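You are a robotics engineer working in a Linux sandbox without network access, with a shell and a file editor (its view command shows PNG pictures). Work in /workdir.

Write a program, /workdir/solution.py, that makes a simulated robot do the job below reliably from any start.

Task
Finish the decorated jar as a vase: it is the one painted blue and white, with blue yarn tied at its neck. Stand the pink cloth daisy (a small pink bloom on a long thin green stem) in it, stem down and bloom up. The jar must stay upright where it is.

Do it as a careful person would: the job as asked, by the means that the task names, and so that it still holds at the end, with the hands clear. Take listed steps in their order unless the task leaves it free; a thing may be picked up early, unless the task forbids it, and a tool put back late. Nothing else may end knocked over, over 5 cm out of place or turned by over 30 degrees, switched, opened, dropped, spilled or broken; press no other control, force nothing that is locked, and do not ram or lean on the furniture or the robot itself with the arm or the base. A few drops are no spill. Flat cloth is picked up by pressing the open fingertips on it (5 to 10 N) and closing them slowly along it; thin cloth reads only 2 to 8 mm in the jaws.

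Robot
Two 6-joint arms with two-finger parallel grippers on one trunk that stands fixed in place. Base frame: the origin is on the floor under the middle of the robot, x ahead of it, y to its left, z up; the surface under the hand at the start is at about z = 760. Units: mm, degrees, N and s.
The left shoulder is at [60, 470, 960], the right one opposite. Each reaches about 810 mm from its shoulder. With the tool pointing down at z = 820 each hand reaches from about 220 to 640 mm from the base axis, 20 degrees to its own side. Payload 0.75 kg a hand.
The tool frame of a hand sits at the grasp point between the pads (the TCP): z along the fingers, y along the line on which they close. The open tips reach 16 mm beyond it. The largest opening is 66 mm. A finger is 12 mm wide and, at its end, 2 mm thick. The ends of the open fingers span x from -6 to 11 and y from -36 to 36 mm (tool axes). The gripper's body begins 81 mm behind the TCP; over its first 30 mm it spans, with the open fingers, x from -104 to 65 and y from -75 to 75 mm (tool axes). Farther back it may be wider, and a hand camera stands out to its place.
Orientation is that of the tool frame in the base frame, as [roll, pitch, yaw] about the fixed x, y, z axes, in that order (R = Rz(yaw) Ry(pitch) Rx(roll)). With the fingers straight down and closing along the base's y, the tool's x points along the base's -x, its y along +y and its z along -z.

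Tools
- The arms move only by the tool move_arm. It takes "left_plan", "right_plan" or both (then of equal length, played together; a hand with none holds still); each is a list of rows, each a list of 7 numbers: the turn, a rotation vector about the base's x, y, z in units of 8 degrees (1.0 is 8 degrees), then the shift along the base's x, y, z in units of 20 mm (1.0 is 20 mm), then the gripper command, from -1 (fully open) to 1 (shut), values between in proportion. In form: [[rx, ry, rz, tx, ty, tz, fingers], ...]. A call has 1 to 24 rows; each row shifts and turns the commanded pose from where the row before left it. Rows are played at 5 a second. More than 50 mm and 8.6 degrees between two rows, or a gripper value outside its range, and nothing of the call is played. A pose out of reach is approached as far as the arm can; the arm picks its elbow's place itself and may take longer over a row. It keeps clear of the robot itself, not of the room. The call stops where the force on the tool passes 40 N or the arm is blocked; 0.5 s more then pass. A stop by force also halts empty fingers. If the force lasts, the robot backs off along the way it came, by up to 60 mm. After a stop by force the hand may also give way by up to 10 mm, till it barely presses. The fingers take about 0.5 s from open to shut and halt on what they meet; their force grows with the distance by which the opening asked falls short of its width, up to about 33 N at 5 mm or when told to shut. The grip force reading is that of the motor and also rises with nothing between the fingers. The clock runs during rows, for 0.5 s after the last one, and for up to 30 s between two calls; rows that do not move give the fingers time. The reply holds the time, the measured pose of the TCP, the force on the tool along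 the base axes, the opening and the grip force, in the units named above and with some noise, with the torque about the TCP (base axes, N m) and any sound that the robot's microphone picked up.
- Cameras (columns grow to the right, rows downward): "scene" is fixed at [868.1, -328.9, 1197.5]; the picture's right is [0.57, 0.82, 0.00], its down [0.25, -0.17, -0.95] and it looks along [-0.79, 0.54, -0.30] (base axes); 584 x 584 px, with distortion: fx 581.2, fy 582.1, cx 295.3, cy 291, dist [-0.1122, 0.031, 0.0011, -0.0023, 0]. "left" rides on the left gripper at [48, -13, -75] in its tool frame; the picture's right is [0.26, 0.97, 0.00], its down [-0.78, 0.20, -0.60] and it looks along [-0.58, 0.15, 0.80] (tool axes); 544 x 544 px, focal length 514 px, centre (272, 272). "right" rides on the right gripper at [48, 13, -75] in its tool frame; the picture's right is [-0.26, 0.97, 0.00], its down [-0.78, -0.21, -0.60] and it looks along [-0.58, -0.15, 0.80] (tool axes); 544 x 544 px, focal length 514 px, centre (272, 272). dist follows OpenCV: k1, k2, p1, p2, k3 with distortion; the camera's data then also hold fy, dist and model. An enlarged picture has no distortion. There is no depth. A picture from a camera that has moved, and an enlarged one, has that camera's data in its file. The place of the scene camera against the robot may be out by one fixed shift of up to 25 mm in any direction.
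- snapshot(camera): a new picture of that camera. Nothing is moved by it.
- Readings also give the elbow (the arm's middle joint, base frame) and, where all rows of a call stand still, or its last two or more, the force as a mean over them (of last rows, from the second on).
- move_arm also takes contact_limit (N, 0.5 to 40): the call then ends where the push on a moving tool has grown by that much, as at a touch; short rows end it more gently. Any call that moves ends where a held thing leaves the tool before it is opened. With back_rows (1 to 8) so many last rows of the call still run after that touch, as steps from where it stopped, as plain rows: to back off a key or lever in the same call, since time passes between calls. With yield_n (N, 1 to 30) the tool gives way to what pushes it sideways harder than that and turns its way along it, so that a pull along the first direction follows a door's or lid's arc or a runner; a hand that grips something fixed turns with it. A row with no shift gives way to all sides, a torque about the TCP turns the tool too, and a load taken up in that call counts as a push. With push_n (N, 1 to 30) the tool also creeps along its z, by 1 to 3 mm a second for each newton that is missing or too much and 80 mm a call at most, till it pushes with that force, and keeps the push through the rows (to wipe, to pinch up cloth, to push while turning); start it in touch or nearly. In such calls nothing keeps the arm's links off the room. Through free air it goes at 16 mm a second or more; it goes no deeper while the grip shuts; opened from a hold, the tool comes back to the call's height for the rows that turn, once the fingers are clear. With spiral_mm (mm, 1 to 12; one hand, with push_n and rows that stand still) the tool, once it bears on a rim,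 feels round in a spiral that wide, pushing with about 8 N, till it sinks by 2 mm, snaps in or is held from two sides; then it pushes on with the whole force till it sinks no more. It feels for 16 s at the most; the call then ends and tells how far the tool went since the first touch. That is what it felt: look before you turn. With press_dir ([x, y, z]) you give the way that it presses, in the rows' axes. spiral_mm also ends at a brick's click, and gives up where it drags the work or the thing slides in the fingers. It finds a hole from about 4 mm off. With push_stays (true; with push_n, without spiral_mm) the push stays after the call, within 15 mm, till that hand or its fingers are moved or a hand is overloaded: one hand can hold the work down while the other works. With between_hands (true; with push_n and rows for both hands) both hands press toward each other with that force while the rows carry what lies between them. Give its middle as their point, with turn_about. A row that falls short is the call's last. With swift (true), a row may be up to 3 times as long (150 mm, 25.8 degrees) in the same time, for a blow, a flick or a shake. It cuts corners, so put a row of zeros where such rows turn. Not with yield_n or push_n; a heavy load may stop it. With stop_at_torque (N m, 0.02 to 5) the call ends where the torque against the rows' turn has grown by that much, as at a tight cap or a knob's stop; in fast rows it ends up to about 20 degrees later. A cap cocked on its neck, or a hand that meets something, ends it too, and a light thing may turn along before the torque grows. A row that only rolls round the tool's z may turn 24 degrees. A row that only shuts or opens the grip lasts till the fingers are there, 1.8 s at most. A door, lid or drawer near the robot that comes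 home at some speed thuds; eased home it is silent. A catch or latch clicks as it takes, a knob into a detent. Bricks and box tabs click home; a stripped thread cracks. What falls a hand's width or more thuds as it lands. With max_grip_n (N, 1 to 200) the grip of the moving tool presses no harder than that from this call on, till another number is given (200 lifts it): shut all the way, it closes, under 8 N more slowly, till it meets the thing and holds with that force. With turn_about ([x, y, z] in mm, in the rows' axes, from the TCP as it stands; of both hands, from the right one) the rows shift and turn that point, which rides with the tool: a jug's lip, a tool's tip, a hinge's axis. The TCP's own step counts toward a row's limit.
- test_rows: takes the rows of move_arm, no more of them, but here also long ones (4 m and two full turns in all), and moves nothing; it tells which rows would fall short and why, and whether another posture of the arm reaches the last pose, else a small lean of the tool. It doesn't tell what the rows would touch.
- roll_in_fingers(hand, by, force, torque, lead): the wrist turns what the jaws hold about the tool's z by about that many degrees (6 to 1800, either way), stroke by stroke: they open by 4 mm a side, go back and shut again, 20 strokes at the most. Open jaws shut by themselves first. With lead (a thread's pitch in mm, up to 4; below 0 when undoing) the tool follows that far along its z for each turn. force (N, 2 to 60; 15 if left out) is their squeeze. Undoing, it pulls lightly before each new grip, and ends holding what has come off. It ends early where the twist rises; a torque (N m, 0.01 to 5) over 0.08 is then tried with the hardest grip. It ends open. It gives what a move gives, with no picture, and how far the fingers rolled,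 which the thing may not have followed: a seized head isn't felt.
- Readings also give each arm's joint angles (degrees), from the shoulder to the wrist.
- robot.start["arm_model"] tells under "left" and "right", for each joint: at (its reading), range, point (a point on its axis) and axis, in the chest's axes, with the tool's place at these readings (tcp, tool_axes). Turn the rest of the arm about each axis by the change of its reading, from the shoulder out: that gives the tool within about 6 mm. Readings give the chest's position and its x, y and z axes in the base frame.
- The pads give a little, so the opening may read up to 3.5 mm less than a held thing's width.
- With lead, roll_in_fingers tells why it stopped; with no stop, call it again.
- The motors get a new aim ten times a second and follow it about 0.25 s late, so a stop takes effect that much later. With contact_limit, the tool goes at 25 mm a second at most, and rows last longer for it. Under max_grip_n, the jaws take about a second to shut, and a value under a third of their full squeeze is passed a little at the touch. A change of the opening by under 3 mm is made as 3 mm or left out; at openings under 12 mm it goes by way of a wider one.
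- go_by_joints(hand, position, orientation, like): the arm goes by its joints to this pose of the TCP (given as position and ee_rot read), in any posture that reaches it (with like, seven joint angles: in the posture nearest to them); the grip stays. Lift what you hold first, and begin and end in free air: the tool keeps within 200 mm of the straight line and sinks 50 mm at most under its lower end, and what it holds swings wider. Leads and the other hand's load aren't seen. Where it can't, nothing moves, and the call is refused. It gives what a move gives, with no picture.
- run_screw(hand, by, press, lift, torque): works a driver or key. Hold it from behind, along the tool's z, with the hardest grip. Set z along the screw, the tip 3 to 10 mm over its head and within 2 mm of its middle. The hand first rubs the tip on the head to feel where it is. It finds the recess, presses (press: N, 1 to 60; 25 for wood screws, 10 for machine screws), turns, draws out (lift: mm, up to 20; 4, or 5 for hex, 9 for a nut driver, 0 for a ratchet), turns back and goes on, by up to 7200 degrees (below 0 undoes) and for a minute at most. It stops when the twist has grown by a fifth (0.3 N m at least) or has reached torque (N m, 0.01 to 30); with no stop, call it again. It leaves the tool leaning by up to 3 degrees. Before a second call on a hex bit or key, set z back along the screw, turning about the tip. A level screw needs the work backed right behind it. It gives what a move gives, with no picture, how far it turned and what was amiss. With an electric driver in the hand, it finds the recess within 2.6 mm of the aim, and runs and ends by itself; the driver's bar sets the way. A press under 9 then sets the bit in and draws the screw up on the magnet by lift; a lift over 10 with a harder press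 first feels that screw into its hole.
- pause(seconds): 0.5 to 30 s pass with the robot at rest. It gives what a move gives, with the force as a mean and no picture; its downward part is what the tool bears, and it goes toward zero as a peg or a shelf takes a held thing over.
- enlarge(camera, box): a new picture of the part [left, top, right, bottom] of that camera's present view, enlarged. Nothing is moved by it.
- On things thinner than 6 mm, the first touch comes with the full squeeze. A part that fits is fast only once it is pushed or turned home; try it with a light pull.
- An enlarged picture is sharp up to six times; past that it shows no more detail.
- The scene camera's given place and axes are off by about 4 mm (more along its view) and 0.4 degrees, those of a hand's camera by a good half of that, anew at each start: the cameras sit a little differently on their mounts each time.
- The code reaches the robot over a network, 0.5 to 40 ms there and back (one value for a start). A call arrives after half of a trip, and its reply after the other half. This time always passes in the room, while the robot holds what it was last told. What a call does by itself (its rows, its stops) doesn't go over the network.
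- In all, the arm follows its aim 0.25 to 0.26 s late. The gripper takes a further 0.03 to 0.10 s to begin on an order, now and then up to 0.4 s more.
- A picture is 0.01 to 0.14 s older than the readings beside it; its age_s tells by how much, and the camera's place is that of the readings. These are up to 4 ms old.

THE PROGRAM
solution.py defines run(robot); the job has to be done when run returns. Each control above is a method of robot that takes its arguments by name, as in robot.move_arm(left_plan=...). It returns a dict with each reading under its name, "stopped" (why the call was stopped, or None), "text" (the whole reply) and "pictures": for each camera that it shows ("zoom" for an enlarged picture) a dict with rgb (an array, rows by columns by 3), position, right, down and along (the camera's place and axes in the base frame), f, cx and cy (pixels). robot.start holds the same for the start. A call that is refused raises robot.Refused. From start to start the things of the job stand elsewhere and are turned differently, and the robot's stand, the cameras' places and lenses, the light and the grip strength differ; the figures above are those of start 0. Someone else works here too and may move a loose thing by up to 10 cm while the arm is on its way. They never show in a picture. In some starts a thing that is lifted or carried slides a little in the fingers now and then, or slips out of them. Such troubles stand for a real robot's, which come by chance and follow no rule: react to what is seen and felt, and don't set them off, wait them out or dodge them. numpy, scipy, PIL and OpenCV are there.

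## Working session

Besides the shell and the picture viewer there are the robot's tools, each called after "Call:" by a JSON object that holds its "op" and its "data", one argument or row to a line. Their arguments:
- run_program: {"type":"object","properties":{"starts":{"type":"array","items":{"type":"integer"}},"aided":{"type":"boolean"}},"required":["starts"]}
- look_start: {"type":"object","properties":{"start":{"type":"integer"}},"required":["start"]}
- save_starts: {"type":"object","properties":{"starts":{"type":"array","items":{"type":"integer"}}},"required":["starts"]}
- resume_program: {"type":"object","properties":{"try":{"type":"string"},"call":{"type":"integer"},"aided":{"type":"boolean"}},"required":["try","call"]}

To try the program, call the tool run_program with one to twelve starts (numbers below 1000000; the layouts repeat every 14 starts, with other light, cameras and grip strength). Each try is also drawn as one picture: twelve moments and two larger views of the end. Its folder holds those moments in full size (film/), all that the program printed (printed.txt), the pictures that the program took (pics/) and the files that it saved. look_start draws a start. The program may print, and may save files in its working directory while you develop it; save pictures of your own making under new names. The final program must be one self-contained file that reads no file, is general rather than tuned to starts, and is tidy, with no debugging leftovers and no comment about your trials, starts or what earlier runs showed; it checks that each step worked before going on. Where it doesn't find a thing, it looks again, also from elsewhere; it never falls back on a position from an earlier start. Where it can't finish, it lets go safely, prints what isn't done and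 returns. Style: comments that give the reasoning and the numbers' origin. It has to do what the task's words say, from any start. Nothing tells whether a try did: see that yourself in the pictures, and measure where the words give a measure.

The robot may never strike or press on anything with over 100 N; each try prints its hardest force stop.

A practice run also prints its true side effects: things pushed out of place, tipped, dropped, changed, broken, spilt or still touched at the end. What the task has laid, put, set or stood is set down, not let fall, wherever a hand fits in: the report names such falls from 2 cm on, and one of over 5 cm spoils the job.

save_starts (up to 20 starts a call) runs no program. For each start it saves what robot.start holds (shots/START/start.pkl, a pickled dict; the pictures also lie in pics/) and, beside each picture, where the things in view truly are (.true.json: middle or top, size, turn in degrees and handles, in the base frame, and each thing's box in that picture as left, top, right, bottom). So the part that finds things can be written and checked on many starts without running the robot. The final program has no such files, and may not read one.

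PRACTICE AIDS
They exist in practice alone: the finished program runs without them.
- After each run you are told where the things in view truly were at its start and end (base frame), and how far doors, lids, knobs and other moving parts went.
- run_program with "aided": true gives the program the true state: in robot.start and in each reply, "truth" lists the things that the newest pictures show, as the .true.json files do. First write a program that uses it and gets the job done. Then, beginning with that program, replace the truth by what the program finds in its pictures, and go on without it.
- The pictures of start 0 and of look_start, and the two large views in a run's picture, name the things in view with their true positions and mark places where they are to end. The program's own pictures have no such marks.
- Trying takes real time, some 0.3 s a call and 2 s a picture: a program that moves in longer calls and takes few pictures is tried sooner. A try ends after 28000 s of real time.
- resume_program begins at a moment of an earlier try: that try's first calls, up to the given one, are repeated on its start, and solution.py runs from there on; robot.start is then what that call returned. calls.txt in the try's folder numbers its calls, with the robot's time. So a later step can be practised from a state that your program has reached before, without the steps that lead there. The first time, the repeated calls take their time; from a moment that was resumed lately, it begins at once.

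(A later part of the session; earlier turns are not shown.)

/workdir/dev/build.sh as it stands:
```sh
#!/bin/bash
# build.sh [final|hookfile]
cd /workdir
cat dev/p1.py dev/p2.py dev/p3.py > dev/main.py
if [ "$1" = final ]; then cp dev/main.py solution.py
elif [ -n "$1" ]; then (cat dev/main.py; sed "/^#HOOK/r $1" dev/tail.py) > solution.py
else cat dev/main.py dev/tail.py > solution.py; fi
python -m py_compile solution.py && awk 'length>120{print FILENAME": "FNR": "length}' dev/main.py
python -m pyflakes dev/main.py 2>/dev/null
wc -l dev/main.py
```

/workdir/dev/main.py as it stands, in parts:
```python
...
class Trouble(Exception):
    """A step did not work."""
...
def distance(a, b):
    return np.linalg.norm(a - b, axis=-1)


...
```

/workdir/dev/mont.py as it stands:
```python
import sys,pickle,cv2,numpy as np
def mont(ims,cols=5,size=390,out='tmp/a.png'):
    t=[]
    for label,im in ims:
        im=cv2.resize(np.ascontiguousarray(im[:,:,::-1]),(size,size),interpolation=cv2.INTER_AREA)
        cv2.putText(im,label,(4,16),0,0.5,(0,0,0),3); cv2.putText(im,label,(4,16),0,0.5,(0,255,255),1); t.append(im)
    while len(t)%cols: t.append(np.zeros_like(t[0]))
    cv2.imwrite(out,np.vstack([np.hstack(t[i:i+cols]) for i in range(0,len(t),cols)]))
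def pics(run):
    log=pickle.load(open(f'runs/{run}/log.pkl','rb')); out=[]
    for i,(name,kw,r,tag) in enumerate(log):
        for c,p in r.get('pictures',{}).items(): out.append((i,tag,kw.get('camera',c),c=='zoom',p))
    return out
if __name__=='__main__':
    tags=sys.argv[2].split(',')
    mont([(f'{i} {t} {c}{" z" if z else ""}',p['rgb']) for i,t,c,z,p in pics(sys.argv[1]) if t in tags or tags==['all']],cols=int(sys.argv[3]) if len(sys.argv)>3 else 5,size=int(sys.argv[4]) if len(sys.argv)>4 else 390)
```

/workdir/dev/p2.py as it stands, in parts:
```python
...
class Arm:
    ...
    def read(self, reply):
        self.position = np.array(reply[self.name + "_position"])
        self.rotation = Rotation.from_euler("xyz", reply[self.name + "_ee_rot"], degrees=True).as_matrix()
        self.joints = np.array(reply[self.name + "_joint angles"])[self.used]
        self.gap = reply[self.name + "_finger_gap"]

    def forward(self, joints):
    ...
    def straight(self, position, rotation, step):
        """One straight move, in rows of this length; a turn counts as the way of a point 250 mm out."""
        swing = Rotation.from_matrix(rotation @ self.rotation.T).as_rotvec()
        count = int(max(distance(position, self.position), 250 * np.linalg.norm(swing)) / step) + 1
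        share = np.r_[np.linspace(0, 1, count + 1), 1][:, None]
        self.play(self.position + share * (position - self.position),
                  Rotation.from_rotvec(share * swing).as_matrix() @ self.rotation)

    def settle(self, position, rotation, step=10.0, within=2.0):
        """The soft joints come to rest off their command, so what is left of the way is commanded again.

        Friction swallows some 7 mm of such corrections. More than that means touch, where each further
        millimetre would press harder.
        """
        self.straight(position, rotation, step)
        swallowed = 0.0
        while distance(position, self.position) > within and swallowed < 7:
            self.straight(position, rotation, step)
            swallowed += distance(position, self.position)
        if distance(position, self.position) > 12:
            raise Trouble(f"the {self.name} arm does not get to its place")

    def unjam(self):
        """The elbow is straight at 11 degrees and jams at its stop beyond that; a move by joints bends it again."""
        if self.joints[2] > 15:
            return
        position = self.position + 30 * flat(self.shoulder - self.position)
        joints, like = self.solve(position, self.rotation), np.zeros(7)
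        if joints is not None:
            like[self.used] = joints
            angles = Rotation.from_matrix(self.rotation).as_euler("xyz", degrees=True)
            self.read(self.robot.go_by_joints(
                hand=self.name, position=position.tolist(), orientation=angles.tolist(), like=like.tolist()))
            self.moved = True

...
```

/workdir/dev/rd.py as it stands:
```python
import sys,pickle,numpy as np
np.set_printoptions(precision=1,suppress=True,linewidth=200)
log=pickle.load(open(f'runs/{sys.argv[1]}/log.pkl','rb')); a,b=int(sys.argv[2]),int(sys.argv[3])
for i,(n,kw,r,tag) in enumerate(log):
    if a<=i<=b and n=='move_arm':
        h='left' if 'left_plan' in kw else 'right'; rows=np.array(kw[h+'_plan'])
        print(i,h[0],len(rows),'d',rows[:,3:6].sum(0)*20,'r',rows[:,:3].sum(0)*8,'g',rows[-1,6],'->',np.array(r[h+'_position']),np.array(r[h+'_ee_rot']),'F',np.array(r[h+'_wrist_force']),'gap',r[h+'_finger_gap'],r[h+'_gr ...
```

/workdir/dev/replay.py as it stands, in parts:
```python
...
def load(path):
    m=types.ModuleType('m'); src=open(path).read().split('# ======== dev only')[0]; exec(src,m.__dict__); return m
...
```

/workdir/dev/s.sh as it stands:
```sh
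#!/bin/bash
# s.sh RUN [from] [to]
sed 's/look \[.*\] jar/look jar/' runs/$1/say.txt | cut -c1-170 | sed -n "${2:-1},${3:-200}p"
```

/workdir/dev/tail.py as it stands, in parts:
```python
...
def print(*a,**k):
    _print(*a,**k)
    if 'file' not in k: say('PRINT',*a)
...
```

```bash
cd /workdir && cat > dev/e_fz.py <<'E'
import sys,pickle,glob,numpy as np
np.set_printoptions(precision=1,suppress=True,linewidth=200)
for run in sorted(sum([glob.glob(f'runs/{p}_*') for p in sys.argv[1:]],[])):
    try: log=pickle.load(open(f'{run}/log.pkl','rb'))
    except Exception: continue
    pos={}; out=[]; phase=0
    for i,(n,kw,r,tag) in enumerate(log):
        if n=='move_arm' and tag=='pick_up':
            h='left' if 'left_plan' in kw else 'right'; rows=np.array(kw[h+'_plan']); g=rows[-1,6]
            dz=rows[:,5].sum()*20; got=r[h+'_position'][2]-pos[h][2]; F=r[h+'_wrist_force'][2]
            if g==-0.3 and abs(dz)<60 and r[h+'_position'][2]<850: out.append(f'({dz:.0f}>{got:.0f} F{F:.0f})')
            if g==0.4: out.append('|' if dz==0 else f'[{dz:.0f}>{got:.0f} F{F:.0f}]')
            if g==1 and dz==0: out.append(f'shut z{r[h+"_position"][2]:.0f} F{F:.0f} {"STOP" if r["stopped"] else ""}\n     ')
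        for h in('left','right'):
            if h+'_position' in r: pos[h]=r[h+'_position']
    print(run[5:],' '.join(out).rstrip())
E
python dev/e_fz.py 008 009 012 013 014 015
```

```text
008_start20 (-38>-38 F1) (-0>-1 F3) (-22>-22 F4) (1>-0 F2) | [-14>-6 F6] [-8>-9 F4] shut z784 F5
008_start54 (-48>-60 F-5) (12>12 F-5) (-22>-7 F6) (-15>-15 F5) (-2>-2 F5) | [-15>-13 F6] shut z781 F4 
      (0>-2 F2) (-54>-59 F-2) (5>-0 F-6) (5>5 F-9) (-22>-9 F6) (-13>-13 F6) (-0>0 F3) (-0>-3 F3) (2>0 F1) (2>0 F-1) | [-17>-9 F5] [-7>-7 F11] [-1>-0 F9] shut z778 F11
009_start21 (-49>-49 F3) (-0>-0 F4) (-24>-21 F5) (-2>-3 F5) (1>-1 F2) (2>0 F4) (1>0 F3) | [-15>-11 F6] [-4>-4 F4] shut z781 F5 
      (-42>-23 F1) (-19>-19 F0) (-24>-23 F5) (-4>-5 F4) | [-15>-11 F5] [-4>-4 F5] shut z778 F6
009_start22 (-35>-31 F4) (-4>-8 F0) (4>2 F4) (-22>-16 F5) (-7>-6 F5) (-2>-5 F2) (3>3 F2) | [-16>-12 F4] [-4>-4 F5] shut z781 F4
009_start23 (-41>-42 F2) (0>1 F1) (-25>-22 F5) (-3>-3 F5) (1>-0 F3) | [-14>-10 F5] [-4>-4 F6] shut z780 F6
009_start24 (-43>-42 F6) (-27>-26 F5) (-1>-2 F4) (1>-1 F3) (2>2 F3) | [-16>-14 F5] [-2>-2 F3] shut z781 F5
009_start25 (-42>-39 F5) (-3>-4 F4) (-24>-26 F4) (2>1 F4) (1>0 F3) (1>-3 F1) (4>-2 F-2) | [-9>-0 F2] [-9>-4 F5] [-5>-7 F3] shut z782 F4
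009_start27 (-40>-36 F6) (-4>-4 F5) (-22>-22 F5) (1>-3 F4) (4>0 F1) (4>3 F2) (0>-2 F-1) | [-13>-2 F4] [-11>-13 F3] [1>-0 F2] [2>1 F4] shut z782 F3
009_start28 (-39>-34 F4) (-5>-6 F4) (-22>-21 F5) (0>-2 F3) (2>1 F2) (1>0 F2) | [-15>-8 F5] [-6>-7 F5] shut z784 F4
009_start29 (-47>-48 F5) (0>-1 F3) (-22>-19 F6) (-3>-3 F6) (1>-2 F2) (2>0 F2) (2>2 F3) | [-16>-12 F5] [-4>-5 F5] [1>-2 F3] [2>-0 F3] shut z778 F2
009_start30 (-46>-45 F8) (-25>-25 F8) (1>-0 F3) | [-14>-13 F7] [-2>-2 F8] shut z782 F7
009_start31 (-48>-47 F6) (-26>-25 F6) (0>-1 F4) | [-14>-12 F6] [-2>-3 F6] shut z776 F5
009_start32 (-46>-47 F4) (1>-1 F3) (2>0 F0) (2>1 F-0) (-23>-15 F4) (-8>-7 F4) (-0>-3 F2) (3>2 F2) | [-15>-11 F6] [-4>-5 F5] shut z781 F6
009_start68 (-10>-20 F-3) (-26>-20 F0) (-6>-0 F3) (-5>-3 F2) (-25>-23 F7) (-2>-2 F6) (-2>-1 F7) | [-15>-14 F5] shut z777 F5
012_start53 (-46>-46 F4) (-25>-26 F3) (1>-0 F4) (1>0 F2) | [-15>-10 F4] [-5>-4 F4] shut z778 F6
012_start55 (-41>-42 F3) (-22>-22 F4) (-0>0 F2) (-1>-1 F3) | [-15>-10 F6] [-5>-10 F3] [4>2 F2] shut z781 F3
012_start57 (-47>-50 F2) (3>3 F2) (-46>-35 F5) (-11>-13 F1) (2>1 F1) (-23>-22 F4) (-1>-0 F4) (-0>-0 F4) (-0>-0 F2) (1>-1 F1) (2>-0 F0) (2>-0 F-1) (2>-0 F-3) | [-14>-4 F5] [-10>-10 F3] [1>-0 F3] [1>0 F3] [1>1 F2] shut z781 F2
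012_start58 (-44>-44 F9) (-1>-1 F5) (-23>-22 F7) (-1>-3 F5) (2>0 F4) (2>1 F2) (1>0 F-2) | [-15>-10 F8] [-4>-4 F6] shut z782 F6 
      (1>-12 F-3) (3>-4 F-6)
013_start44 (-42>-43 F6) (-22>-22 F5) (1>0 F5) (2>-0 F1) (2>-0 F-7) (3>2 F-11) | [-16>-8 F7] [-8>-8 F5] shut z786 F5 
      (-52>-49 F7) (-4>-3 F6) (-23>-24 F6) (2>-0 F2) (2>-0 F0) (2>0 F-3) (2>0 F-5) | [-14>-4 F6] [-10>-10 F6] shut z787 F5
013_start49 (-42>-41 F5) (-26>-26 F7) (2>-0 F3) (2>0 F2) (2>2 F2) | [-17>-13 F5] [-4>-4 F5] shut z784 F5
013_start50 (-46>-52 F1) (6>5 F1) (-24>-25 F1) (-1>-1 F2) | [-15>-10 F5] [-5>-4 F4] shut z780 F5
013_start54 (-49>-61 F-5) (12>12 F-5) (-25>-9 F6) (-16>-18 F4) (2>0 F2) (2>0 F1) (2>0 F1) (2>0 F-2) | [-14>-5 F5] [-9>-10 F3] [1>-1 F4] [2>1 F3] [1>0 F4] shut z779 F5
013_start55 (-41>-41 F3) (-23>-24 F3) (-0>0 F3) | [-16>-13 F5] [-3>-5 F3] [1>-1 F3] [2>1 F3] shut z782 F4
013_start58 (-45>-45 F7) (-24>-23 F8) (0>-1 F7) | [-15>-14 F8] shut z784 F5
014_start100 (-48>-49 F9) (-23>-22 F8) (-2>-1 F8) | [-16>-15 F7] shut z780 F4
014_start114 (-40>-41 F5) (1>0 F3) (1>-0 F2) (1>-0 F-3) (-25>-20 F6) (-5>-6 F5) (1>0 F5) (-2>-2 F3) | [-16>-14 F7] [-3>-2 F6] [-0>-2 F5] [2>-0 F3] shut z781 F0
014_start128 (-45>-43 F7) (-2>-2 F8) (-23>-22 F7) (-1>-1 F8) | [-16>-16 F7] shut z782 F6
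014_start142 (-42>-44 F7) (-23>-22 F6) (-0>-1 F5) | [-15>-14 F8] shut z786 F3
014_start156 (-48>-47 F8) (-25>-25 F8) (1>-0 F3) | [-15>-13 F7] [-2>-3 F7] [1>0 F5] [1>0 F4] [1>-0 F6] shut z780 F4
014_start44 (-41>-42 F7) (-45>-38 F7) (-7>-10 F2) (3>2 F-3) (-23>-19 F7) (-4>-4 F6) (0>-0 F6) | [-14>-12 F8] [-2>-3 F8] shut z784 F6
014_start72 (-42>-41 F8) (-25>-24 F8) (-1>-2 F7) | [-14>-13 F7] shut z787 F2
014_start86 (-46>-47 F7) (-24>-24 F8) (0>-0 F5) | [-15>-12 F7] [-2>-2 F8] shut z782 F7
015_start70 (-38>-56 F-5) (18>17 F-5) (-23>-22 F-5) (-2>2 F-4) (-4>3 F-0) (-8>-0 F5) (-8>-8 F3) | [-15>-15 F4] shut z783 F4
015_start71 (-47>-51 F2) (4>4 F0) (-23>-22 F3) (-1>-1 F3) (-0>-1 F3) | [-15>-11 F6] [-4>-4 F4] shut z782 F8
015_start73 (-42>-40 F6) (-2>-2 F5) (-24>-27 F4) (3>0 F2) (2>0 F2) (2>0 F1) (2>-0 F-1) (2>-2 F-6) (4>0 F-8) | [-13>0 F2] [-13>-10 F4] [-3>-2 F4] [-1>-3 F4] shut z781 F2
015_start74 (-43>-46 F3) (3>0 F1) (2>1 F1) (-23>-21 F4) (-2>-1 F3) (0>0 F3) | [-16>-11 F5] [-4>-4 F4] shut z786 F4
015_start75 (-52>-51 F5) (-24>-23 F6) (0>-1 F6) | [-15>-14 F5] [-0>-2 F4] [1>0 F4] shut z777 F2
015_start76 (-36>-37 F3) (-23>-18 F6) (-4>-6 F5) (2>1 F2) (2>1 F3) | [-15>-10 F4] [-5>-7 F4] [2>-1 F2] [3>2 F3] shut z788 F2
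015_start77 (-47>-47 F5) (-22>-21 F6) (1>-1 F5) (2>-0 F1) (2>1 F1) (1>0 F2) | [-15>-8 F5] [-6>-6 F5] shut z783 F6
015_start78 (-42>-46 F1) (4>3 F2) (-22>-22 F1) (1>0 F4) | [-15>-9 F5] [-6>-9 F3] [3>-1 F2] shut z784 F2
015_start80 (-42>-45 F3) (3>3 F3) (-24>-24 F4) (-0>-0 F2) | [-16>-14 F5] [-2>-3 F4] shut z784 F4
015_start81 (-44>-44 F3) (0>-0 F4) (-22>-22 F4) (0>-0 F3) (1>-1 F1) (2>-1 F1) (3>-1 F0) | [-10>0 F3] [-10>-7 F4] [-3>-6 F2] shut z781 F4
015_start82 (-59>-59 F6) (-24>-24 F5) (0>-2 F2) (2>2 F3) | [-16>-10 F14] [-6>0 F25] [-6>-0 F32] shut z778 F1 STOP
      shut z778 F0
```

```bash
cd /workdir && python - <<'E'
def sub(path, old, new):
    s=open(path).read(); assert s.count(old)==1,(path,old,s.count(old)); open(path,'w').write(s.replace(old,new))
s=open('dev/p2.py').read()
a=s.index('    def settle('); b=s.index('    def unjam(')
s=s[:a]+'''    def settle(self, position, rotation, step=10.0, within=2.0):
        """The soft joints come to rest off their command, so what is left of the way is commanded again.

        On a way down, friction reads as an upward push of up to 9 N. More than that is a touch, where each further
        millimetre would press 2 N harder.
        """
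        for _ in range(4):
            self.straight(position, rotation, step)
            if distance(position, self.position) < within or self.force[2] > 12:
                break
        if distance(position, self.position) > 12:
            raise Trouble(f"the {self.name} arm does not get to its place")

'''+s[b:]
open('dev/p2.py','w').write(s)
sub('dev/p2.py','''        self.gap = reply[self.name + "_finger_gap"]
''','''        self.gap, self.force = reply[self.name + "_finger_gap"], reply[self.name + "_wrist_force"]
''')
E
dev/build.sh; python - <<'E'
import pickle,glob,numpy as np
v=[]
for run in sorted(sum([glob.glob(f'/workdir/runs/{p}_*') for p in ('009','011','012','013','014','015')],[])):
    try: log=pickle.load(open(f'{run}/log.pkl','rb'))
    except Exception: continue
    for i,(n,kw,r,tag) in enumerate(log):
        if n=='move_arm' and tag in('bring_over_jar','stand_in_jar','lay_down'):
            h='left' if 'left_plan' in kw else 'right'
            v.append((r[h+'_wrist_force'][2],run[-11:],i,tag,round(np.array(kw[h+'_plan'])[:,5].sum()*20)))
v.sort(reverse=True); print(len(v)); print(*v[:25],sep='\n')
E
```

```text
1429 dev/main.py
795
(14.0, '009_start21', 262, 'bring_over_jar', 116)
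(9.4, '013_start44', 71, 'lay_down', -13)
(9.2, '014_start44', 87, 'stand_in_jar', -12)
(9.0, '011_start48', 47, 'lay_down', -12)
(8.7, '012_start55', 42, 'bring_over_jar', 266)
(8.3, '013_start55', 42, 'bring_over_jar', 265)
(8.3, '009_start21', 313, 'bring_over_jar', 1)
(8.2, '012_start58', 72, 'stand_in_jar', -53)
(8.1, '14_start100', 73, 'stand_in_jar', -15)
(7.9, '013_start50', 77, 'stand_in_jar', -8)
(7.5, '015_start78', 91, 'stand_in_jar', -9)
(7.4, '012_start58', 65, 'stand_in_jar', -49)
(7.3, '009_start27', 74, 'stand_in_jar', -12)
(7.1, '013_start44', 70, 'lay_down', -4)
(7.0, '012_start55', 80, 'stand_in_jar', -11)
(6.9, '012_start55', 65, 'stand_in_jar', -49)
(6.8, '012_start55', 45, 'bring_over_jar', -21)
(6.7, '015_start78', 70, 'stand_in_jar', -50)
(6.6, '14_start128', 66, 'stand_in_jar', -14)
(6.6, '013_start44', 135, 'lay_down', -12)
(6.6, '012_start58', 66, 'stand_in_jar', -9)
(6.6, '012_start58', 56, 'bring_over_jar', -52)
(6.6, '009_start21', 263, 'bring_over_jar', -115)
(6.4, '012_start55', 57, 'bring_over_jar', -39)
(6.3, '012_start58', 79, 'stand_in_jar', -11)
```

```bash
cd /workdir && python - <<'E'
def sub(path, old, new):
    s=open(path).read(); assert s.count(old)==1,(path,old,s.count(old)); open(path,'w').write(s.replace(old,new))
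sub('dev/p2.py','''upward push of up to 9 N. More than that is a touch, where each further''','''upward push of up to 10 N. Plainly more is a touch, where each further''')
E
dev/build.sh
```

```text
1429 dev/main.py
```

Call:
{"op": "run_program", "data": {
  "starts": [82,96,110,124,138,152,83,84,85,87,93,107]
}}

```text
start 82: the program ran to its end; ended at 83 s after 96 calls; force stops 0; side effects: none; picture: runs/016_start82/film.png
truly, at the start (base frame, mm): cloth daisy middle [361.0, 141.0, 775.0], turned -168.0 degrees; leaf-patterned jar middle [468.0, -87.0, 827.0], turned -109.0 degrees; length of yarn middle [401.0, 55.0, 732.0]
truly, at the end (base frame, mm): cloth daisy middle [464.0, -87.0, 868.0], turned -72.0 degrees; leaf-patterned jar middle [468.0, -87.0, 827.0], turned -109.0 degrees; banding wheel head middle [680.0, 270.0, 814.0], turned to -0.0 degrees (shut 0.0, open 360.0); square glass jar middle [615.0, 445.0, 822.0], turned -90.0 degrees
truly, parts that move: banding wheel head turns from 0 (shut) to 360 (open) degrees: -0 at the start, -0 to -0 on the way, -0 at the end
The daisy stands in the jar.
cpu 13

start 96: the program ran to its end; ended at 92 s after 106 calls; force stops 0; side effects: none; picture: runs/016_start96/film.png
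truly, at the start (base frame, mm): cloth daisy middle [361.0, 141.0, 775.0], turned -168.0 degrees; leaf-patterned jar middle [468.0, -87.0, 827.0], turned -109.0 degrees; length of yarn middle [401.0, 55.0, 732.0]
truly, at the end (base frame, mm): cloth daisy middle [465.0, -88.0, 868.0], turned -73.0 degrees; leaf-patterned jar middle [468.0, -87.0, 827.0], turned -109.0 degrees; length of yarn middle [401.0, 54.0, 732.0]; banding wheel head middle [680.0, 270.0, 814.0], turned to -0.0 degrees (shut 0.0, open 360.0); banding wheel middle [680.0, 270.0, 781.0], turned -90.0 degrees
truly, parts that move: banding wheel head turns from 0 (shut) to 360 (open) degrees: -0 at the start, -0 to -0 on the way, -0 at the end
The daisy stands in the jar.
cpu 13

start 110: the program ran to its end; ended at 115 s after 122 calls; force stops 0; side effects: none; picture: runs/016_start110/film.png
truly, at the start (base frame, mm): cloth daisy middle [361.0, 141.0, 775.0], turned -168.0 degrees; leaf-patterned jar middle [468.0, -86.0, 827.0], turned -109.0 degrees; length of yarn middle [401.0, 55.0, 732.0]
truly, at the end (base frame, mm): cloth daisy middle [465.0, -88.0, 868.0], turned -79.0 degrees; leaf-patterned jar middle [468.0, -86.0, 827.0], turned -109.0 degrees; length of yarn middle [402.0, 54.0, 732.0]; banding wheel head middle [680.0, 270.0, 814.0], turned to -0.0 degrees (shut 0.0, open 360.0); banding wheel middle [680.0, 270.0, 781.0], turned -90.0 degrees
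truly, parts that move: banding wheel head turns from 0 (shut) to 360 (open) degrees: -0 at the start, -0 to -0 on the way, -0 at the end
Trouble: the daisy did not come up with the fingers
The daisy stands in the jar.
cpu 11

start 124: the program ran to its end; ended at 81 s after 95 calls; force stops 0; side effects: none; picture: runs/016_start124/film.png
truly, at the start (base frame, mm): cloth daisy middle [361.0, 141.0, 775.0], turned -168.0 degrees; leaf-patterned jar middle [468.0, -87.0, 827.0], turned -109.0 degrees; length of yarn middle [401.0, 55.0, 732.0]
truly, at the end (base frame, mm): cloth daisy middle [464.0, -88.0, 868.0], turned -72.0 degrees; leaf-patterned jar middle [468.0, -87.0, 827.0], turned -109.0 degrees; length of yarn middle [402.0, 54.0, 732.0]
truly, parts that move: banding wheel head turns from 0 (shut) to 360 (open) degrees: -0 at the start, -0 to -0 on the way, -0 at the end
The daisy stands in the jar.
cpu 9

start 138: the program ran to its end; ended at 150 s after 156 calls; force stops 0; side effects: none; picture: runs/016_start138/film.png
truly, at the start (base frame, mm): cloth daisy middle [361.0, 141.0, 775.0], turned -168.0 degrees; leaf-patterned jar middle [468.0, -87.0, 827.0], turned -109.0 degrees; length of yarn middle [401.0, 55.0, 732.0]
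truly, at the end (base frame, mm): cloth daisy middle [464.0, -88.0, 868.0], turned -72.0 degrees; leaf-patterned jar middle [468.0, -87.0, 827.0], turned -109.0 degrees; length of yarn middle [402.0, 55.0, 732.0]; banding wheel head middle [680.0, 270.0, 814.0], turned to -0.0 degrees (shut 0.0, open 360.0); banding wheel middle [680.0, 270.0, 781.0], turned -90.0 degrees
truly, parts that move: banding wheel head turns from 0 (shut) to 360 (open) degrees: -0 at the start, -0 to -0 on the way, -0 at the end
Trouble: the left arm stopped in row 9 (left hand): the held thing left the tool; the commanded pose is now the measured one
Trouble: the daisy has left the fingers
The daisy stands in the jar.
cpu 19

start 152: the program ran to its end; ended at 74 s after 86 calls; force stops 0; side effects: none; picture: runs/016_start152/film.png
truly, at the start (base frame, mm): cloth daisy middle [361.0, 141.0, 775.0], turned -168.0 degrees; leaf-patterned jar middle [468.0, -86.0, 827.0], turned -109.0 degrees; length of yarn middle [401.0, 55.0, 732.0]
truly, at the end (base frame, mm): cloth daisy middle [471.0, -85.0, 868.0], turned -79.0 degrees; leaf-patterned jar middle [468.0, -86.0, 827.0], turned -109.0 degrees; length of yarn middle [401.0, 55.0, 732.0]; banding wheel head middle [680.0, 270.0, 814.0], turned to -0.0 degrees (shut 0.0, open 360.0); banding wheel middle [680.0, 270.0, 781.0], turned -90.0 degrees
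truly, parts that move: banding wheel head turns from 0 (shut) to 360 (open) degrees: -0 at the start, -0 to -0 on the way, -0 at the end
The daisy stands in the jar.
cpu 8

start 83: the program ran to its end; ended at 73 s after 82 calls; force stops 0; side effects: none; picture: runs/016_start83/film.png
truly, at the start (base frame, mm): cloth daisy middle [427.0, -12.0, 781.0], turned 146.0 degrees; leaf-patterned jar middle [479.0, -318.0, 827.0], turned 106.0 degrees; banding wheel head middle [630.0, 120.0, 814.0], turned to -0.0 degrees (shut 0.0, open 360.0); length of yarn middle [618.0, -401.0, 767.0]
truly, at the end (base frame, mm): cloth daisy middle [476.0, -319.0, 869.0], turned 101.0 degrees; leaf-patterned jar middle [479.0, -318.0, 827.0], turned 106.0 degrees; length of yarn middle [618.0, -401.0, 767.0]
truly, parts that move: banding wheel head turns from 0 (shut) to 360 (open) degrees: -0 at the start, -0 to -0 on the way, -0 at the end
The daisy stands in the jar.
cpu 8

start 84: the program ran to its end; ended at 69 s after 78 calls; force stops 0; side effects: none; picture: runs/016_start84/film.png
truly, at the start (base frame, mm): cloth daisy middle [455.0, 115.0, 781.0], turned 91.0 degrees; leaf-patterned jar middle [405.0, -64.0, 827.0], turned -32.0 degrees
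truly, at the end (base frame, mm): cloth daisy middle [405.0, -68.0, 869.0], turned -7.0 degrees; leaf-patterned jar middle [405.0, -64.0, 827.0], turned -32.0 degrees
truly, parts that move: banding wheel head turns from 0 (shut) to 360 (open) degrees: -0 at the start, -0 to -0 on the way, -0 at the end
The daisy stands in the jar.
cpu 9

start 85: the program ran to its end; ended at 88 s after 108 calls; force stops 0; side effects: none; picture: runs/016_start85/film.png
truly, at the start (base frame, mm): cloth daisy middle [405.0, 232.0, 781.0], turned -93.0 degrees; leaf-patterned jar middle [536.0, -87.0, 827.0], turned 67.0 degrees
truly, at the end (base frame, mm): cloth daisy middle [536.0, -86.0, 868.0], turned -71.0 degrees; leaf-patterned jar middle [536.0, -87.0, 827.0], turned 67.0 degrees; length of yarn middle [592.0, -238.0, 767.0]; banding wheel head middle [630.0, 320.0, 814.0], turned to -0.0 degrees (shut 0.0, open 360.0)
truly, parts that move: banding wheel head turns from 0 (shut) to 360 (open) degrees: -0 at the start, -0 to -0 on the way, -0 at the end
The daisy stands in the jar.
cpu 13

start 87: the program ran to its end; ended at 71 s after 74 calls; force stops 0; side effects: none; picture: runs/016_start87/film.png
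truly, at the start (base frame, mm): cloth daisy middle [390.0, 196.0, 780.0], turned -137.0 degrees; leaf-patterned jar middle [545.0, 79.0, 827.0], turned 99.0 degrees; length of yarn middle [465.0, 102.0, 767.0]; banding wheel head middle [630.0, 520.0, 814.0], turned to -0.0 degrees (shut 0.0, open 360.0); banding wheel middle [630.0, 520.0, 781.0], turned -90.0 degrees
truly, at the end (base frame, mm): cloth daisy middle [547.0, 77.0, 869.0], turned -78.0 degrees; leaf-patterned jar middle [545.0, 79.0, 827.0], turned 99.0 degrees; length of yarn middle [465.0, 102.0, 767.0]; banding wheel head middle [630.0, 520.0, 814.0], turned to -0.0 degrees (shut 0.0, open 360.0)
truly, parts that move: banding wheel head turns from 0 (shut) to 360 (open) degrees: -0 at the start, -0 to -0 on the way, -0 at the end
The daisy stands in the jar.
cpu 12

start 93: the program ran to its end; ended at 75 s after 84 calls; force stops 0; side effects: none; picture: runs/016_start93/film.png
truly, at the start (base frame, mm): cloth daisy middle [333.0, 88.0, 781.0], turned -72.0 degrees; leaf-patterned jar middle [460.0, -29.0, 827.0], turned -79.0 degrees; length of yarn middle [328.0, 66.0, 764.0]
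truly, at the end (base frame, mm): cloth daisy middle [460.0, -29.0, 869.0], turned -76.0 degrees; leaf-patterned jar middle [460.0, -29.0, 827.0], turned -79.0 degrees; length of yarn middle [328.0, 66.0, 764.0]; banding wheel head middle [630.0, 320.0, 814.0], turned to -0.0 degrees (shut 0.0, open 360.0); banding wheel middle [630.0, 320.0, 781.0], turned -90.0 degrees
truly, parts that move: banding wheel head turns from 0 (shut) to 360 (open) degrees: -0 at the start, -0 to -0 on the way, -0 at the end
The daisy stands in the jar.
cpu 11

start 107: the program ran to its end; ended at 70 s after 86 calls; force stops 0; side effects: none; picture: runs/016_start107/film.png
truly, at the start (base frame, mm): cloth daisy middle [333.0, 88.0, 781.0], turned -72.0 degrees; leaf-patterned jar middle [460.0, -29.0, 827.0], turned -79.0 degrees; length of yarn middle [325.0, 65.0, 763.0]
truly, at the end (base frame, mm): cloth daisy middle [456.0, -30.0, 870.0], turned -82.0 degrees; leaf-patterned jar middle [460.0, -29.0, 827.0], turned -79.0 degrees; length of yarn middle [325.0, 65.0, 763.0]; banding wheel head middle [630.0, 320.0, 814.0], turned to -0.0 degrees (shut 0.0, open 360.0); banding wheel middle [630.0, 320.0, 781.0], turned -90.0 degrees
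truly, parts that move: banding wheel head turns from 0 (shut) to 360 (open) degrees: -0 at the start, -0 to -0 on the way, -0 at the end
The daisy stands in the jar.
cpu 13
```

```bash
cd /workdir && for s in 138; do echo == $s; dev/s.sh 016_start$s 1 200 | grep -vE "bloom|traces|resting|settle"; done; python dev/rd.py 016_start138 36 56; python dev/e_fz.py 016 | head -12
```

```text
== 138
[4 2s] look jar [465. -87. 760.] 
[7 2s] spot [[261.2  87.1 779.9]  [460.6 165.7 762.1]] 
[7 2s] plan (34, 'left', (32, -1, 5, 0), 280) cpu 0.2 
[8 7s] aim right True [ 92.8   9.7  77.4 -30.1  96.8  76.5] 
[15 17s] look jar [468.4 -85.6 760. ] 
[15 17s]   lying moved [ -7.4  24.9 -12.2] height [5.  1.9] 
[23 24s] look jar [469.3 -90.8 760. ] 
[23 24s]   lying moved [-2.   1.1 -4.1] height [0.9 1.8] 
[29 28s] look jar [469.8 -89.9 760. ] 
[29 28s]   lying moved [-0.1 -0.3 -1.4] height [-0.6  1.9] 
[34 34s] fingers 0.4 gap 19.9 at [281.5 127.2 789.9] 
[38 41s] fingers 1.0 gap 1.5 at [281.  127.8 777.5] 
[39 43s] STOPPED stopped in row 9 (left hand): the held thing left the tool; the commanded pose is now the measured one 
[39 43s] PRINT Trouble: the left arm stopped in row 9 (left hand): the held thing left the tool; the commanded pose is now the measured one 
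[40 43s] holds True gap 0.0 calls 1 
[43 44s] look jar [468.1 -84.9 760. ] 
[51 53s] look jar [468.2 -84.9 760. ] 
[51 53s] holds False gap 0.0 calls 6 
[51 53s] PRINT Trouble: the daisy has left the fingers 
[56 54s] look jar [467.3 -85.1 760. ] 
[58 63s] aim left True [ 71.1  -3.9  76.9 -11.2  90.   14.6] 
[63 64s] look jar [468.1 -83.9 760. ] 
[64 69s] aim right True [ 26.7 -19.4  91.3   8.7  94.2 -40. ] 
[69 70s] look jar [466.4 -87.6 760. ] 
[70 76s] aim left True [   5.1   33.6   55.    42.9   96.8 -107.1] 
[75 77s] look jar [469.3 -84.7 760. ] 
[75 77s] stands False 
[79 80s] look jar [468.3 -85.6 760. ] 
[81 80s] spot [[261.1  89.6 780. ]  [451.9 187.1 762.2]] 
[81 80s] plan (60, 'left', (32, -1, 5, 0), 280) cpu 0.2 
[82 84s] aim right True [ 63.7 -20.8  92.6 -10.5  93.3  15.4] 
[89 88s] look jar [466.2 -83.5 760. ] 
[89 88s]   lying moved [ -9.5  27.6 -10.9] height [6.5 2.2] 
[97 96s] look jar [469.1 -87.6 760. ] 
[97 96s]   lying moved [-2.3  1.2 -5.5] height [0.9 2.1] 
[103 100s] look jar [469.5 -88.8 760. ] 
[103 100s]   lying moved [-0.4 -0.1 -2.1] height [-1.1  2.2] 
[106 105s] fingers 0.4 gap 19.8 at [275.7 130.5 790.9] 
[109 110s] fingers 1.0 gap 1.3 at [278.1 125.3 776.6] 
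[115 113s] look jar [469.8 -87.4 760. ] 
[115 113s] holds True gap 1.3 calls 0 
[118 115s] look jar [466.9 -85.3 760. ] 
[120 122s] holds True gap 1.3 calls 0 
[125 124s] look jar [467.3 -85.7 760. ] 
[125 124s]   held tip [  5.7 -18.9 195. ] moved [[-16.8 -12.2 -11.4]  [  5.3 -14.4 -10.5]] tilt 5.6 swing 6 rimgap 45 
[128 128s] holds True gap 1.3 calls 0 
[133 129s] look jar [467.3 -85.7 760. ] 
[133 129s]   held tip [  2.    3.1 158.1] moved [[ 0.7 -1.7 -2.7]  [ 1.1  2.  -2.7]] tilt 1.2 swing 6 rimgap 44 
[135 133s] holds True gap 1.3 calls 0 
[140 134s] look jar [467.1 -84.8 760. ] 
[140 134s]   held tip [ -5.8  -3.3 109.4] moved [[-3.5 -0.6  0.7]  [-4.2 -1.4  0.7]] tilt 0.2 swing 6 rimgap 44 
[141 136s] holds True gap 1.3 calls 0 
[146 137s] look jar [468.2 -86.8 760. ] 
[146 137s]   held tip [-4.  -1.4 55.5] moved [[-1.7  1.3 -0.3]  [-1.7 -2.7 -0.3]] tilt 1.3 swing 6 rimgap 46 
[149 143s] fingers -1.0 gap 65.7 at [486.9 -70.4 968.1] 
[156 150s] look jar [467.1 -86.1 760. ] 
[156 150s]     stands_in True [ 13.3 -52.4 199.9] 
[156 150s] stands True 
[156 150s] PRINT The daisy stands in the jar. 
36 l 3 d [ -2.4   3.6 -13.9] r [ 1.5  0.8 -0.2] g 0.4 -> [281.3 125.5 777.6] [177.4  -2.8  21.6] F [-6.9 11.1  9.6] gap 20.1 0.2 
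37 l 2 d [-0.7  0.5 -2.7] r [ 0.2  0.2 -0. ] g 0.4 -> [281.3 125.3 777.6] [177.4  -2.8  21.6] F [-0.8  1.1 16.4] gap 20.3 1.0 
38 l 6 d [0. 0. 0.] r [0. 0. 0.] g 1.0 -> [281.  127.8 777.5] [177.9  -2.7  21.4] F [-3.8  8.3 17.7] gap 1.5 15.3 
39 l 9 d [-0.4 -1.8 92.4] r [-0.2 -0.1  0.1] g 1.0 -> [276.2 130.3 846.7] [179.8  -2.   21.7] F [-4.2  4.3 -1. ] gap 0.0 25.7 stopped in row 9 (left hand): the held thing left the tool; the commanded pose is now the measured one
44 l 15 d [  86.  -181.6  298.8] r [-64.5  12.2  24.8] g 1.0 -> [ 363.9  -55.2 1137.2] [130.1  41.2  34.6] F [-10.6  12.6  -6.3] gap 0.0 25.7 
45 l 14 d [102.5 -19.   -4.4] r [-27.1  37.4  14.3] g 1.0 -> [ 464.8  -74.6 1139.2] [-179.6   83.9  101.1] F [-7.   6.1  1.2] gap 0.0 26.1 
016_start107 (-51>-56 F1) (6>5 F2) (-24>-23 F3) (-2>-2 F4) | [-16>-13 F5] [-3>-3 F7] shut z778 F5
016_start110 (-49>-48 F6) (-1>-2 F5) (-23>-22 F6) (-1>-1 F6) (-2>-4 F3) (2>1 F2) | [-15>-12 F6] [-3>-3 F4] shut z780 F1 STOP
      shut z780 F0 
      (0>-1 F5) (-46>-42 F7) (-4>-7 F3) (2>-0 F2) (3>0 F0) (-23>-16 F5) (-7>-7 F4) (1>-0 F3) (1>0 F3) (1>1 F3) | [-19>-16 F5] [-3>-1 F9] [-2>0 F12] [-2>-0 F12] shut z780 F19
016_start124 (-51>-49 F6) (-3>-4 F4) (1>-0 F3) (1>0 F3) (-21>-20 F3) (-2>-3 F4) (0>-2 F2) | [-13>-7 F6] [-6>-6 F11] shut z778 F6
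016_start138 (-54>-59 F1) (5>0 F-1) (5>-1 F-7) (6>4 F-9) (-23>-7 F6) (-16>-17 F4) (0>-3 F2) (3>-1 F-2) (4>0 F-8) (4>3 F-6) | [-15>-1 F5] [-14>-11 F10] [-3>0 F16] shut z778 F18 
      (-39>-38 F-5) (-2>0 F-3) (-2>0 F-2) (-2>1 F0) (-28>-21 F6) (-7>-7 F6) (1>-1 F3) (2>1 F2) | [-18>-14 F12] [-4>-0 F16] shut z777 F10
016_start152 (-52>-64 F-6) (12>9 F-6) (2>2 F-7) (-24>-8 F6) (-16>-16 F5) (-2>-2 F5) | [-15>-13 F10] [-2>-0 F15] shut z777 F10
016_start82 (-59>-59 F7) (-23>-24 F6) (0>-1 F4) | [-15>-8 F16] shut z778 F14
016_start83 (-41>-42 F2) (-25>-25 F3) (-0>-0 F2) | [-16>-14 F4] [-2>-3 F5] [1>-1 F2] [2>-0 F7] shut z776 F3
016_start84 (-43>-40 F5) (-3>-3 F3) (-24>-23 F6) (-1>-1 F4) | [-15>-16 F5] shut z777 F4
016_start85 (-44>-48 F3) (3>-0 F1) (3>0 F-2) (3>0 F-5) (-21>-11 F3) (-10>-10 F3) (-1>-1 F3) | [-16>-17 F4] shut z782 F4
```

View /workdir/runs/016_start138/film.png

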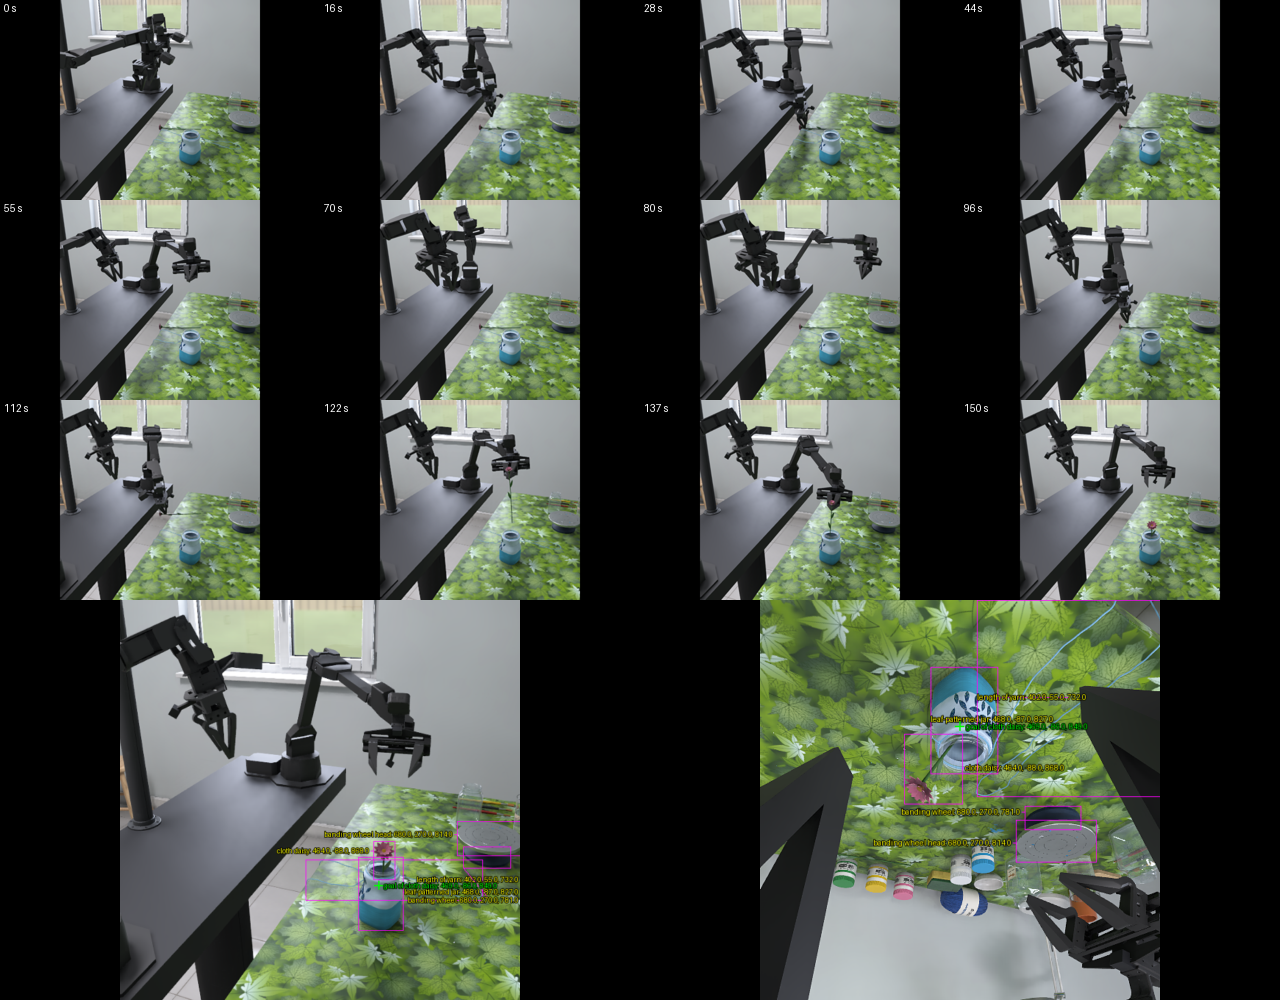

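```bash
cd /workdir && python - <<'E'
import sys; sys.path.insert(0,'/workdir/dev')
from mont import *
L=[]
for run,idx in [('016_start138',(31,33,40,42,46,111,112,113,114)),('016_start110',range(26,42))]:
    for i,t,c,z,p in pics(run):
        if i in idx: L.append((f'{run[4:]} {i} {c} {t}',p['rgb']))
mont(L[:15],cols=5,size=400)
E
dev/s.sh 016_start110 1 45; python dev/rd.py 016_start110 24 45
```

```text
[4 1s] look jar [468.8 -83.5 760. ] 
[5 1s]     bloom 0.31 slid 19.6 
[5 1s]    resting scene 73 [[235.7  87.2 781.1]  [438.4 156.7 763.3]] 
[5 1s] spot [[235.7  87.2 781.1]  [438.4 156.7 763.3]] 
[5 1s] plan (36, 'left', (32, -1, 5, 0), 280) cpu 0.2 
[7 11s] aim right True [  -4.4   33.7   53.9   38.5  105.  -116.5] 
[15 20s] look jar [468.  -84.5 760. ] 
[15 20s]     traces ['l'] [('l', 32, 78)] spread 0 
[15 20s]     traces ['s', 'r'] [('r', 76, 189), ('s', 75, 189)] spread 7 
[15 20s]     bloom 0.56 slid -59.3 
[15 20s]   lying moved [ 17.1  25.7 -13. ] height [5.4 2. ] 
[17 24s]     settle left [-0.2 -0.   0.6] calls 2 
[21 25s] look jar [471.2 -80.1 760. ] 
[21 25s]     traces ['l'] [('l', 35, 53)] spread 0 
[21 25s]     traces ['s'] [('s', 152, 189)] spread 0 
[21 25s]     bloom 0.68 slid 2.7 
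[21 25s]   lying moved [ 0.4  2.4 -3.9] height [1.5 2. ] 
[23 28s]     settle left [ 0.4 -0.4 -0.2] calls 2 
[27 29s] look jar [470.9 -80.  760. ] 
[27 29s]     traces ['l'] [('l', 35, 44)] spread 0 
[27 29s]     traces ['s'] [('s', 149, 189)] spread 0 
[27 29s]     bloom 0.63 slid 4.0 
[27 29s]   lying moved [-1.9 -0.6 -0.5] height [1.  2.2] 
[29 31s]     settle left [ 1.2 -0.2  1.2] calls 2 
[30 33s] fingers 0.4 gap 20.0 at [275.  122.5 793.9] 
[32 35s]     settle left [-1.   0.9  0. ] calls 2 
[33 37s] STOPPED stopped in row 6 (left hand): the held thing left the tool; the commanded pose is now the measured one 
[34 39s] fingers 1.0 gap 0.0 at [277.5 123.  779.9] 
[39 42s] look jar [470.9 -79.6 760. ] 
[39 42s]     bloom 0.46 slid -4.3 
[41 46s]     settle left [ 0.5  0.1 -0.4] calls 2 
[43 49s] fingers -0.3 gap 43.2 at [275.7 124.4 785.8] 
[44 52s] PUT DOWN 
[44 52s] PRINT Trouble: the daisy did not come up with the fingers 
[48 53s] look jar [468.2 -81.3 760. ] 
[49 53s]     bloom 0.42 slid 18.5 
[49 53s]    resting scene 80 [[244.4 102.3 769.1]  [449.7 165.7 762.3]] 
[49 53s]     bloom 0.73 slid 4.4 
[49 53s]    resting left 40 [[249.7 114.9 768.6]  [458.7 165.2 761.8]] 
[50 53s]     bloom 0.46 slid 5.5 
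[50 53s]    resting right 76 [[253.3 102.2 768.7]  [459.1 163.9 761.9]] 
[50 53s] spot [[244.4 102.3 769.1]  [449.7 165.7 762.3]] 
[50 53s] plan (53, 'left', (32, -1, -5, 0), 280) cpu 0.3 
[51 55s] aim right True [  -4.6   34.1   55.2   38.5  102.9 -117.5] 
[58 58s] look jar [468.5 -82.6 760. ] 
28 l 3 d [-2.3 -1.4 -1.6] r [ 3.  -3.2  0.9] g -0.3 -> [274.2 125.5 792.9] [-179.    -6.6   22.7] F [-3.3  8.3  3. ] gap 43.0 0.1 
29 l 2 d [ 1.7 -2.5  2.3] r [-0.4  0.1  0. ] g -0.3 -> [274.7 123.2 794. ] [-179.    -6.5   22.8] F [-7.2 13.5  2.2] gap 43.0 0.0 
30 l 6 d [0. 0. 0.] r [0. 0. 0.] g 0.4 -> [275.  122.5 793.9] [-179.2   -6.5   22.8] F [-2.6  4.8  4. ] gap 20.0 0.1 
31 l 3 d [  0.9   0.5 -14.7] r [-0.2  0.1 -0.1] g 0.4 -> [276.2 120.7 781.9] [-179.6   -6.3   22.6] F [-2.1  1.   5.5] gap 20.0 0.0 
32 l 2 d [-0.3  2.3 -2.7] r [0.3 0.1 0.2] g 0.4 -> [276.9 122.1 779.2] [-179.6   -6.2   22.7] F [ 0.  -1.1  4. ] gap 20.0 0.1 
33 l 6 d [0. 0. 0.] r [0. 0. 0.] g 1.0 -> [277.5 123.1 779.7] [-179.4   -6.5   22.6] F [ 0.4 -0.4  0.9] gap 0.0 16.6 stopped in row 6 (left hand): the held thing left the tool; the commanded pose is now the measured one
34 l 6 d [0. 0. 0.] r [0. 0. 0.] g 1.0 -> [277.5 123.  779.9] [-179.4   -6.5   22.6] F [ 1.2 -1.   0.3] gap 0.0 17.1 
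35 l 9 d [-1.6 -0.  94.3] r [-0.   0.2  0.1] g 1.0 -> [275.4 126.2 862.8] [-177.8   -6.3   22.8] F [-0.1  3.1 -8.6] gap 0.0 16.7 
40 l 8 d [  0.4  -2.9 -64. ] r [-1.3 -0.6 -0.2] g 1.0 -> [278.9 117.3 816.7] [178.5  -6.4  22.9] F [ 0.3 -0.9  4.8] gap 0.0 17.4 
41 l 3 d [ -3.    5.7 -17.5] r [2.  0.9 0.1] g 1.0 -> [275.4 122.9 799.6] [-179.7   -6.3   22.7] F [ 1.  -1.6  4. ] gap 0.0 17.5 
42 l 4 d [  0.5   0.1 -12.4] r [0.3 0.1 0.1] g 1.0 -> [275.4 123.6 786.6] [-179.2   -6.3   22.6] F [-0.8 -0.6  5.6] gap 0.0 17.5 
43 l 6 d [0. 0. 0.] r [0. 0. 0.] g -0.3 -> [275.7 124.4 785.8] [-179.1   -6.4   22.6] F [-1.5  1.7  5.4] gap 43.2 0.1 
44 l 10 d [ 0.2 -1.4 96.4] r [-0.2 -0.   0.1] g -0.3 -> [273.8 127.4 865.8] [-177.    -6.3   22.6] F [-0.1  2.1 -9.7] gap 43.2 0.1 
```

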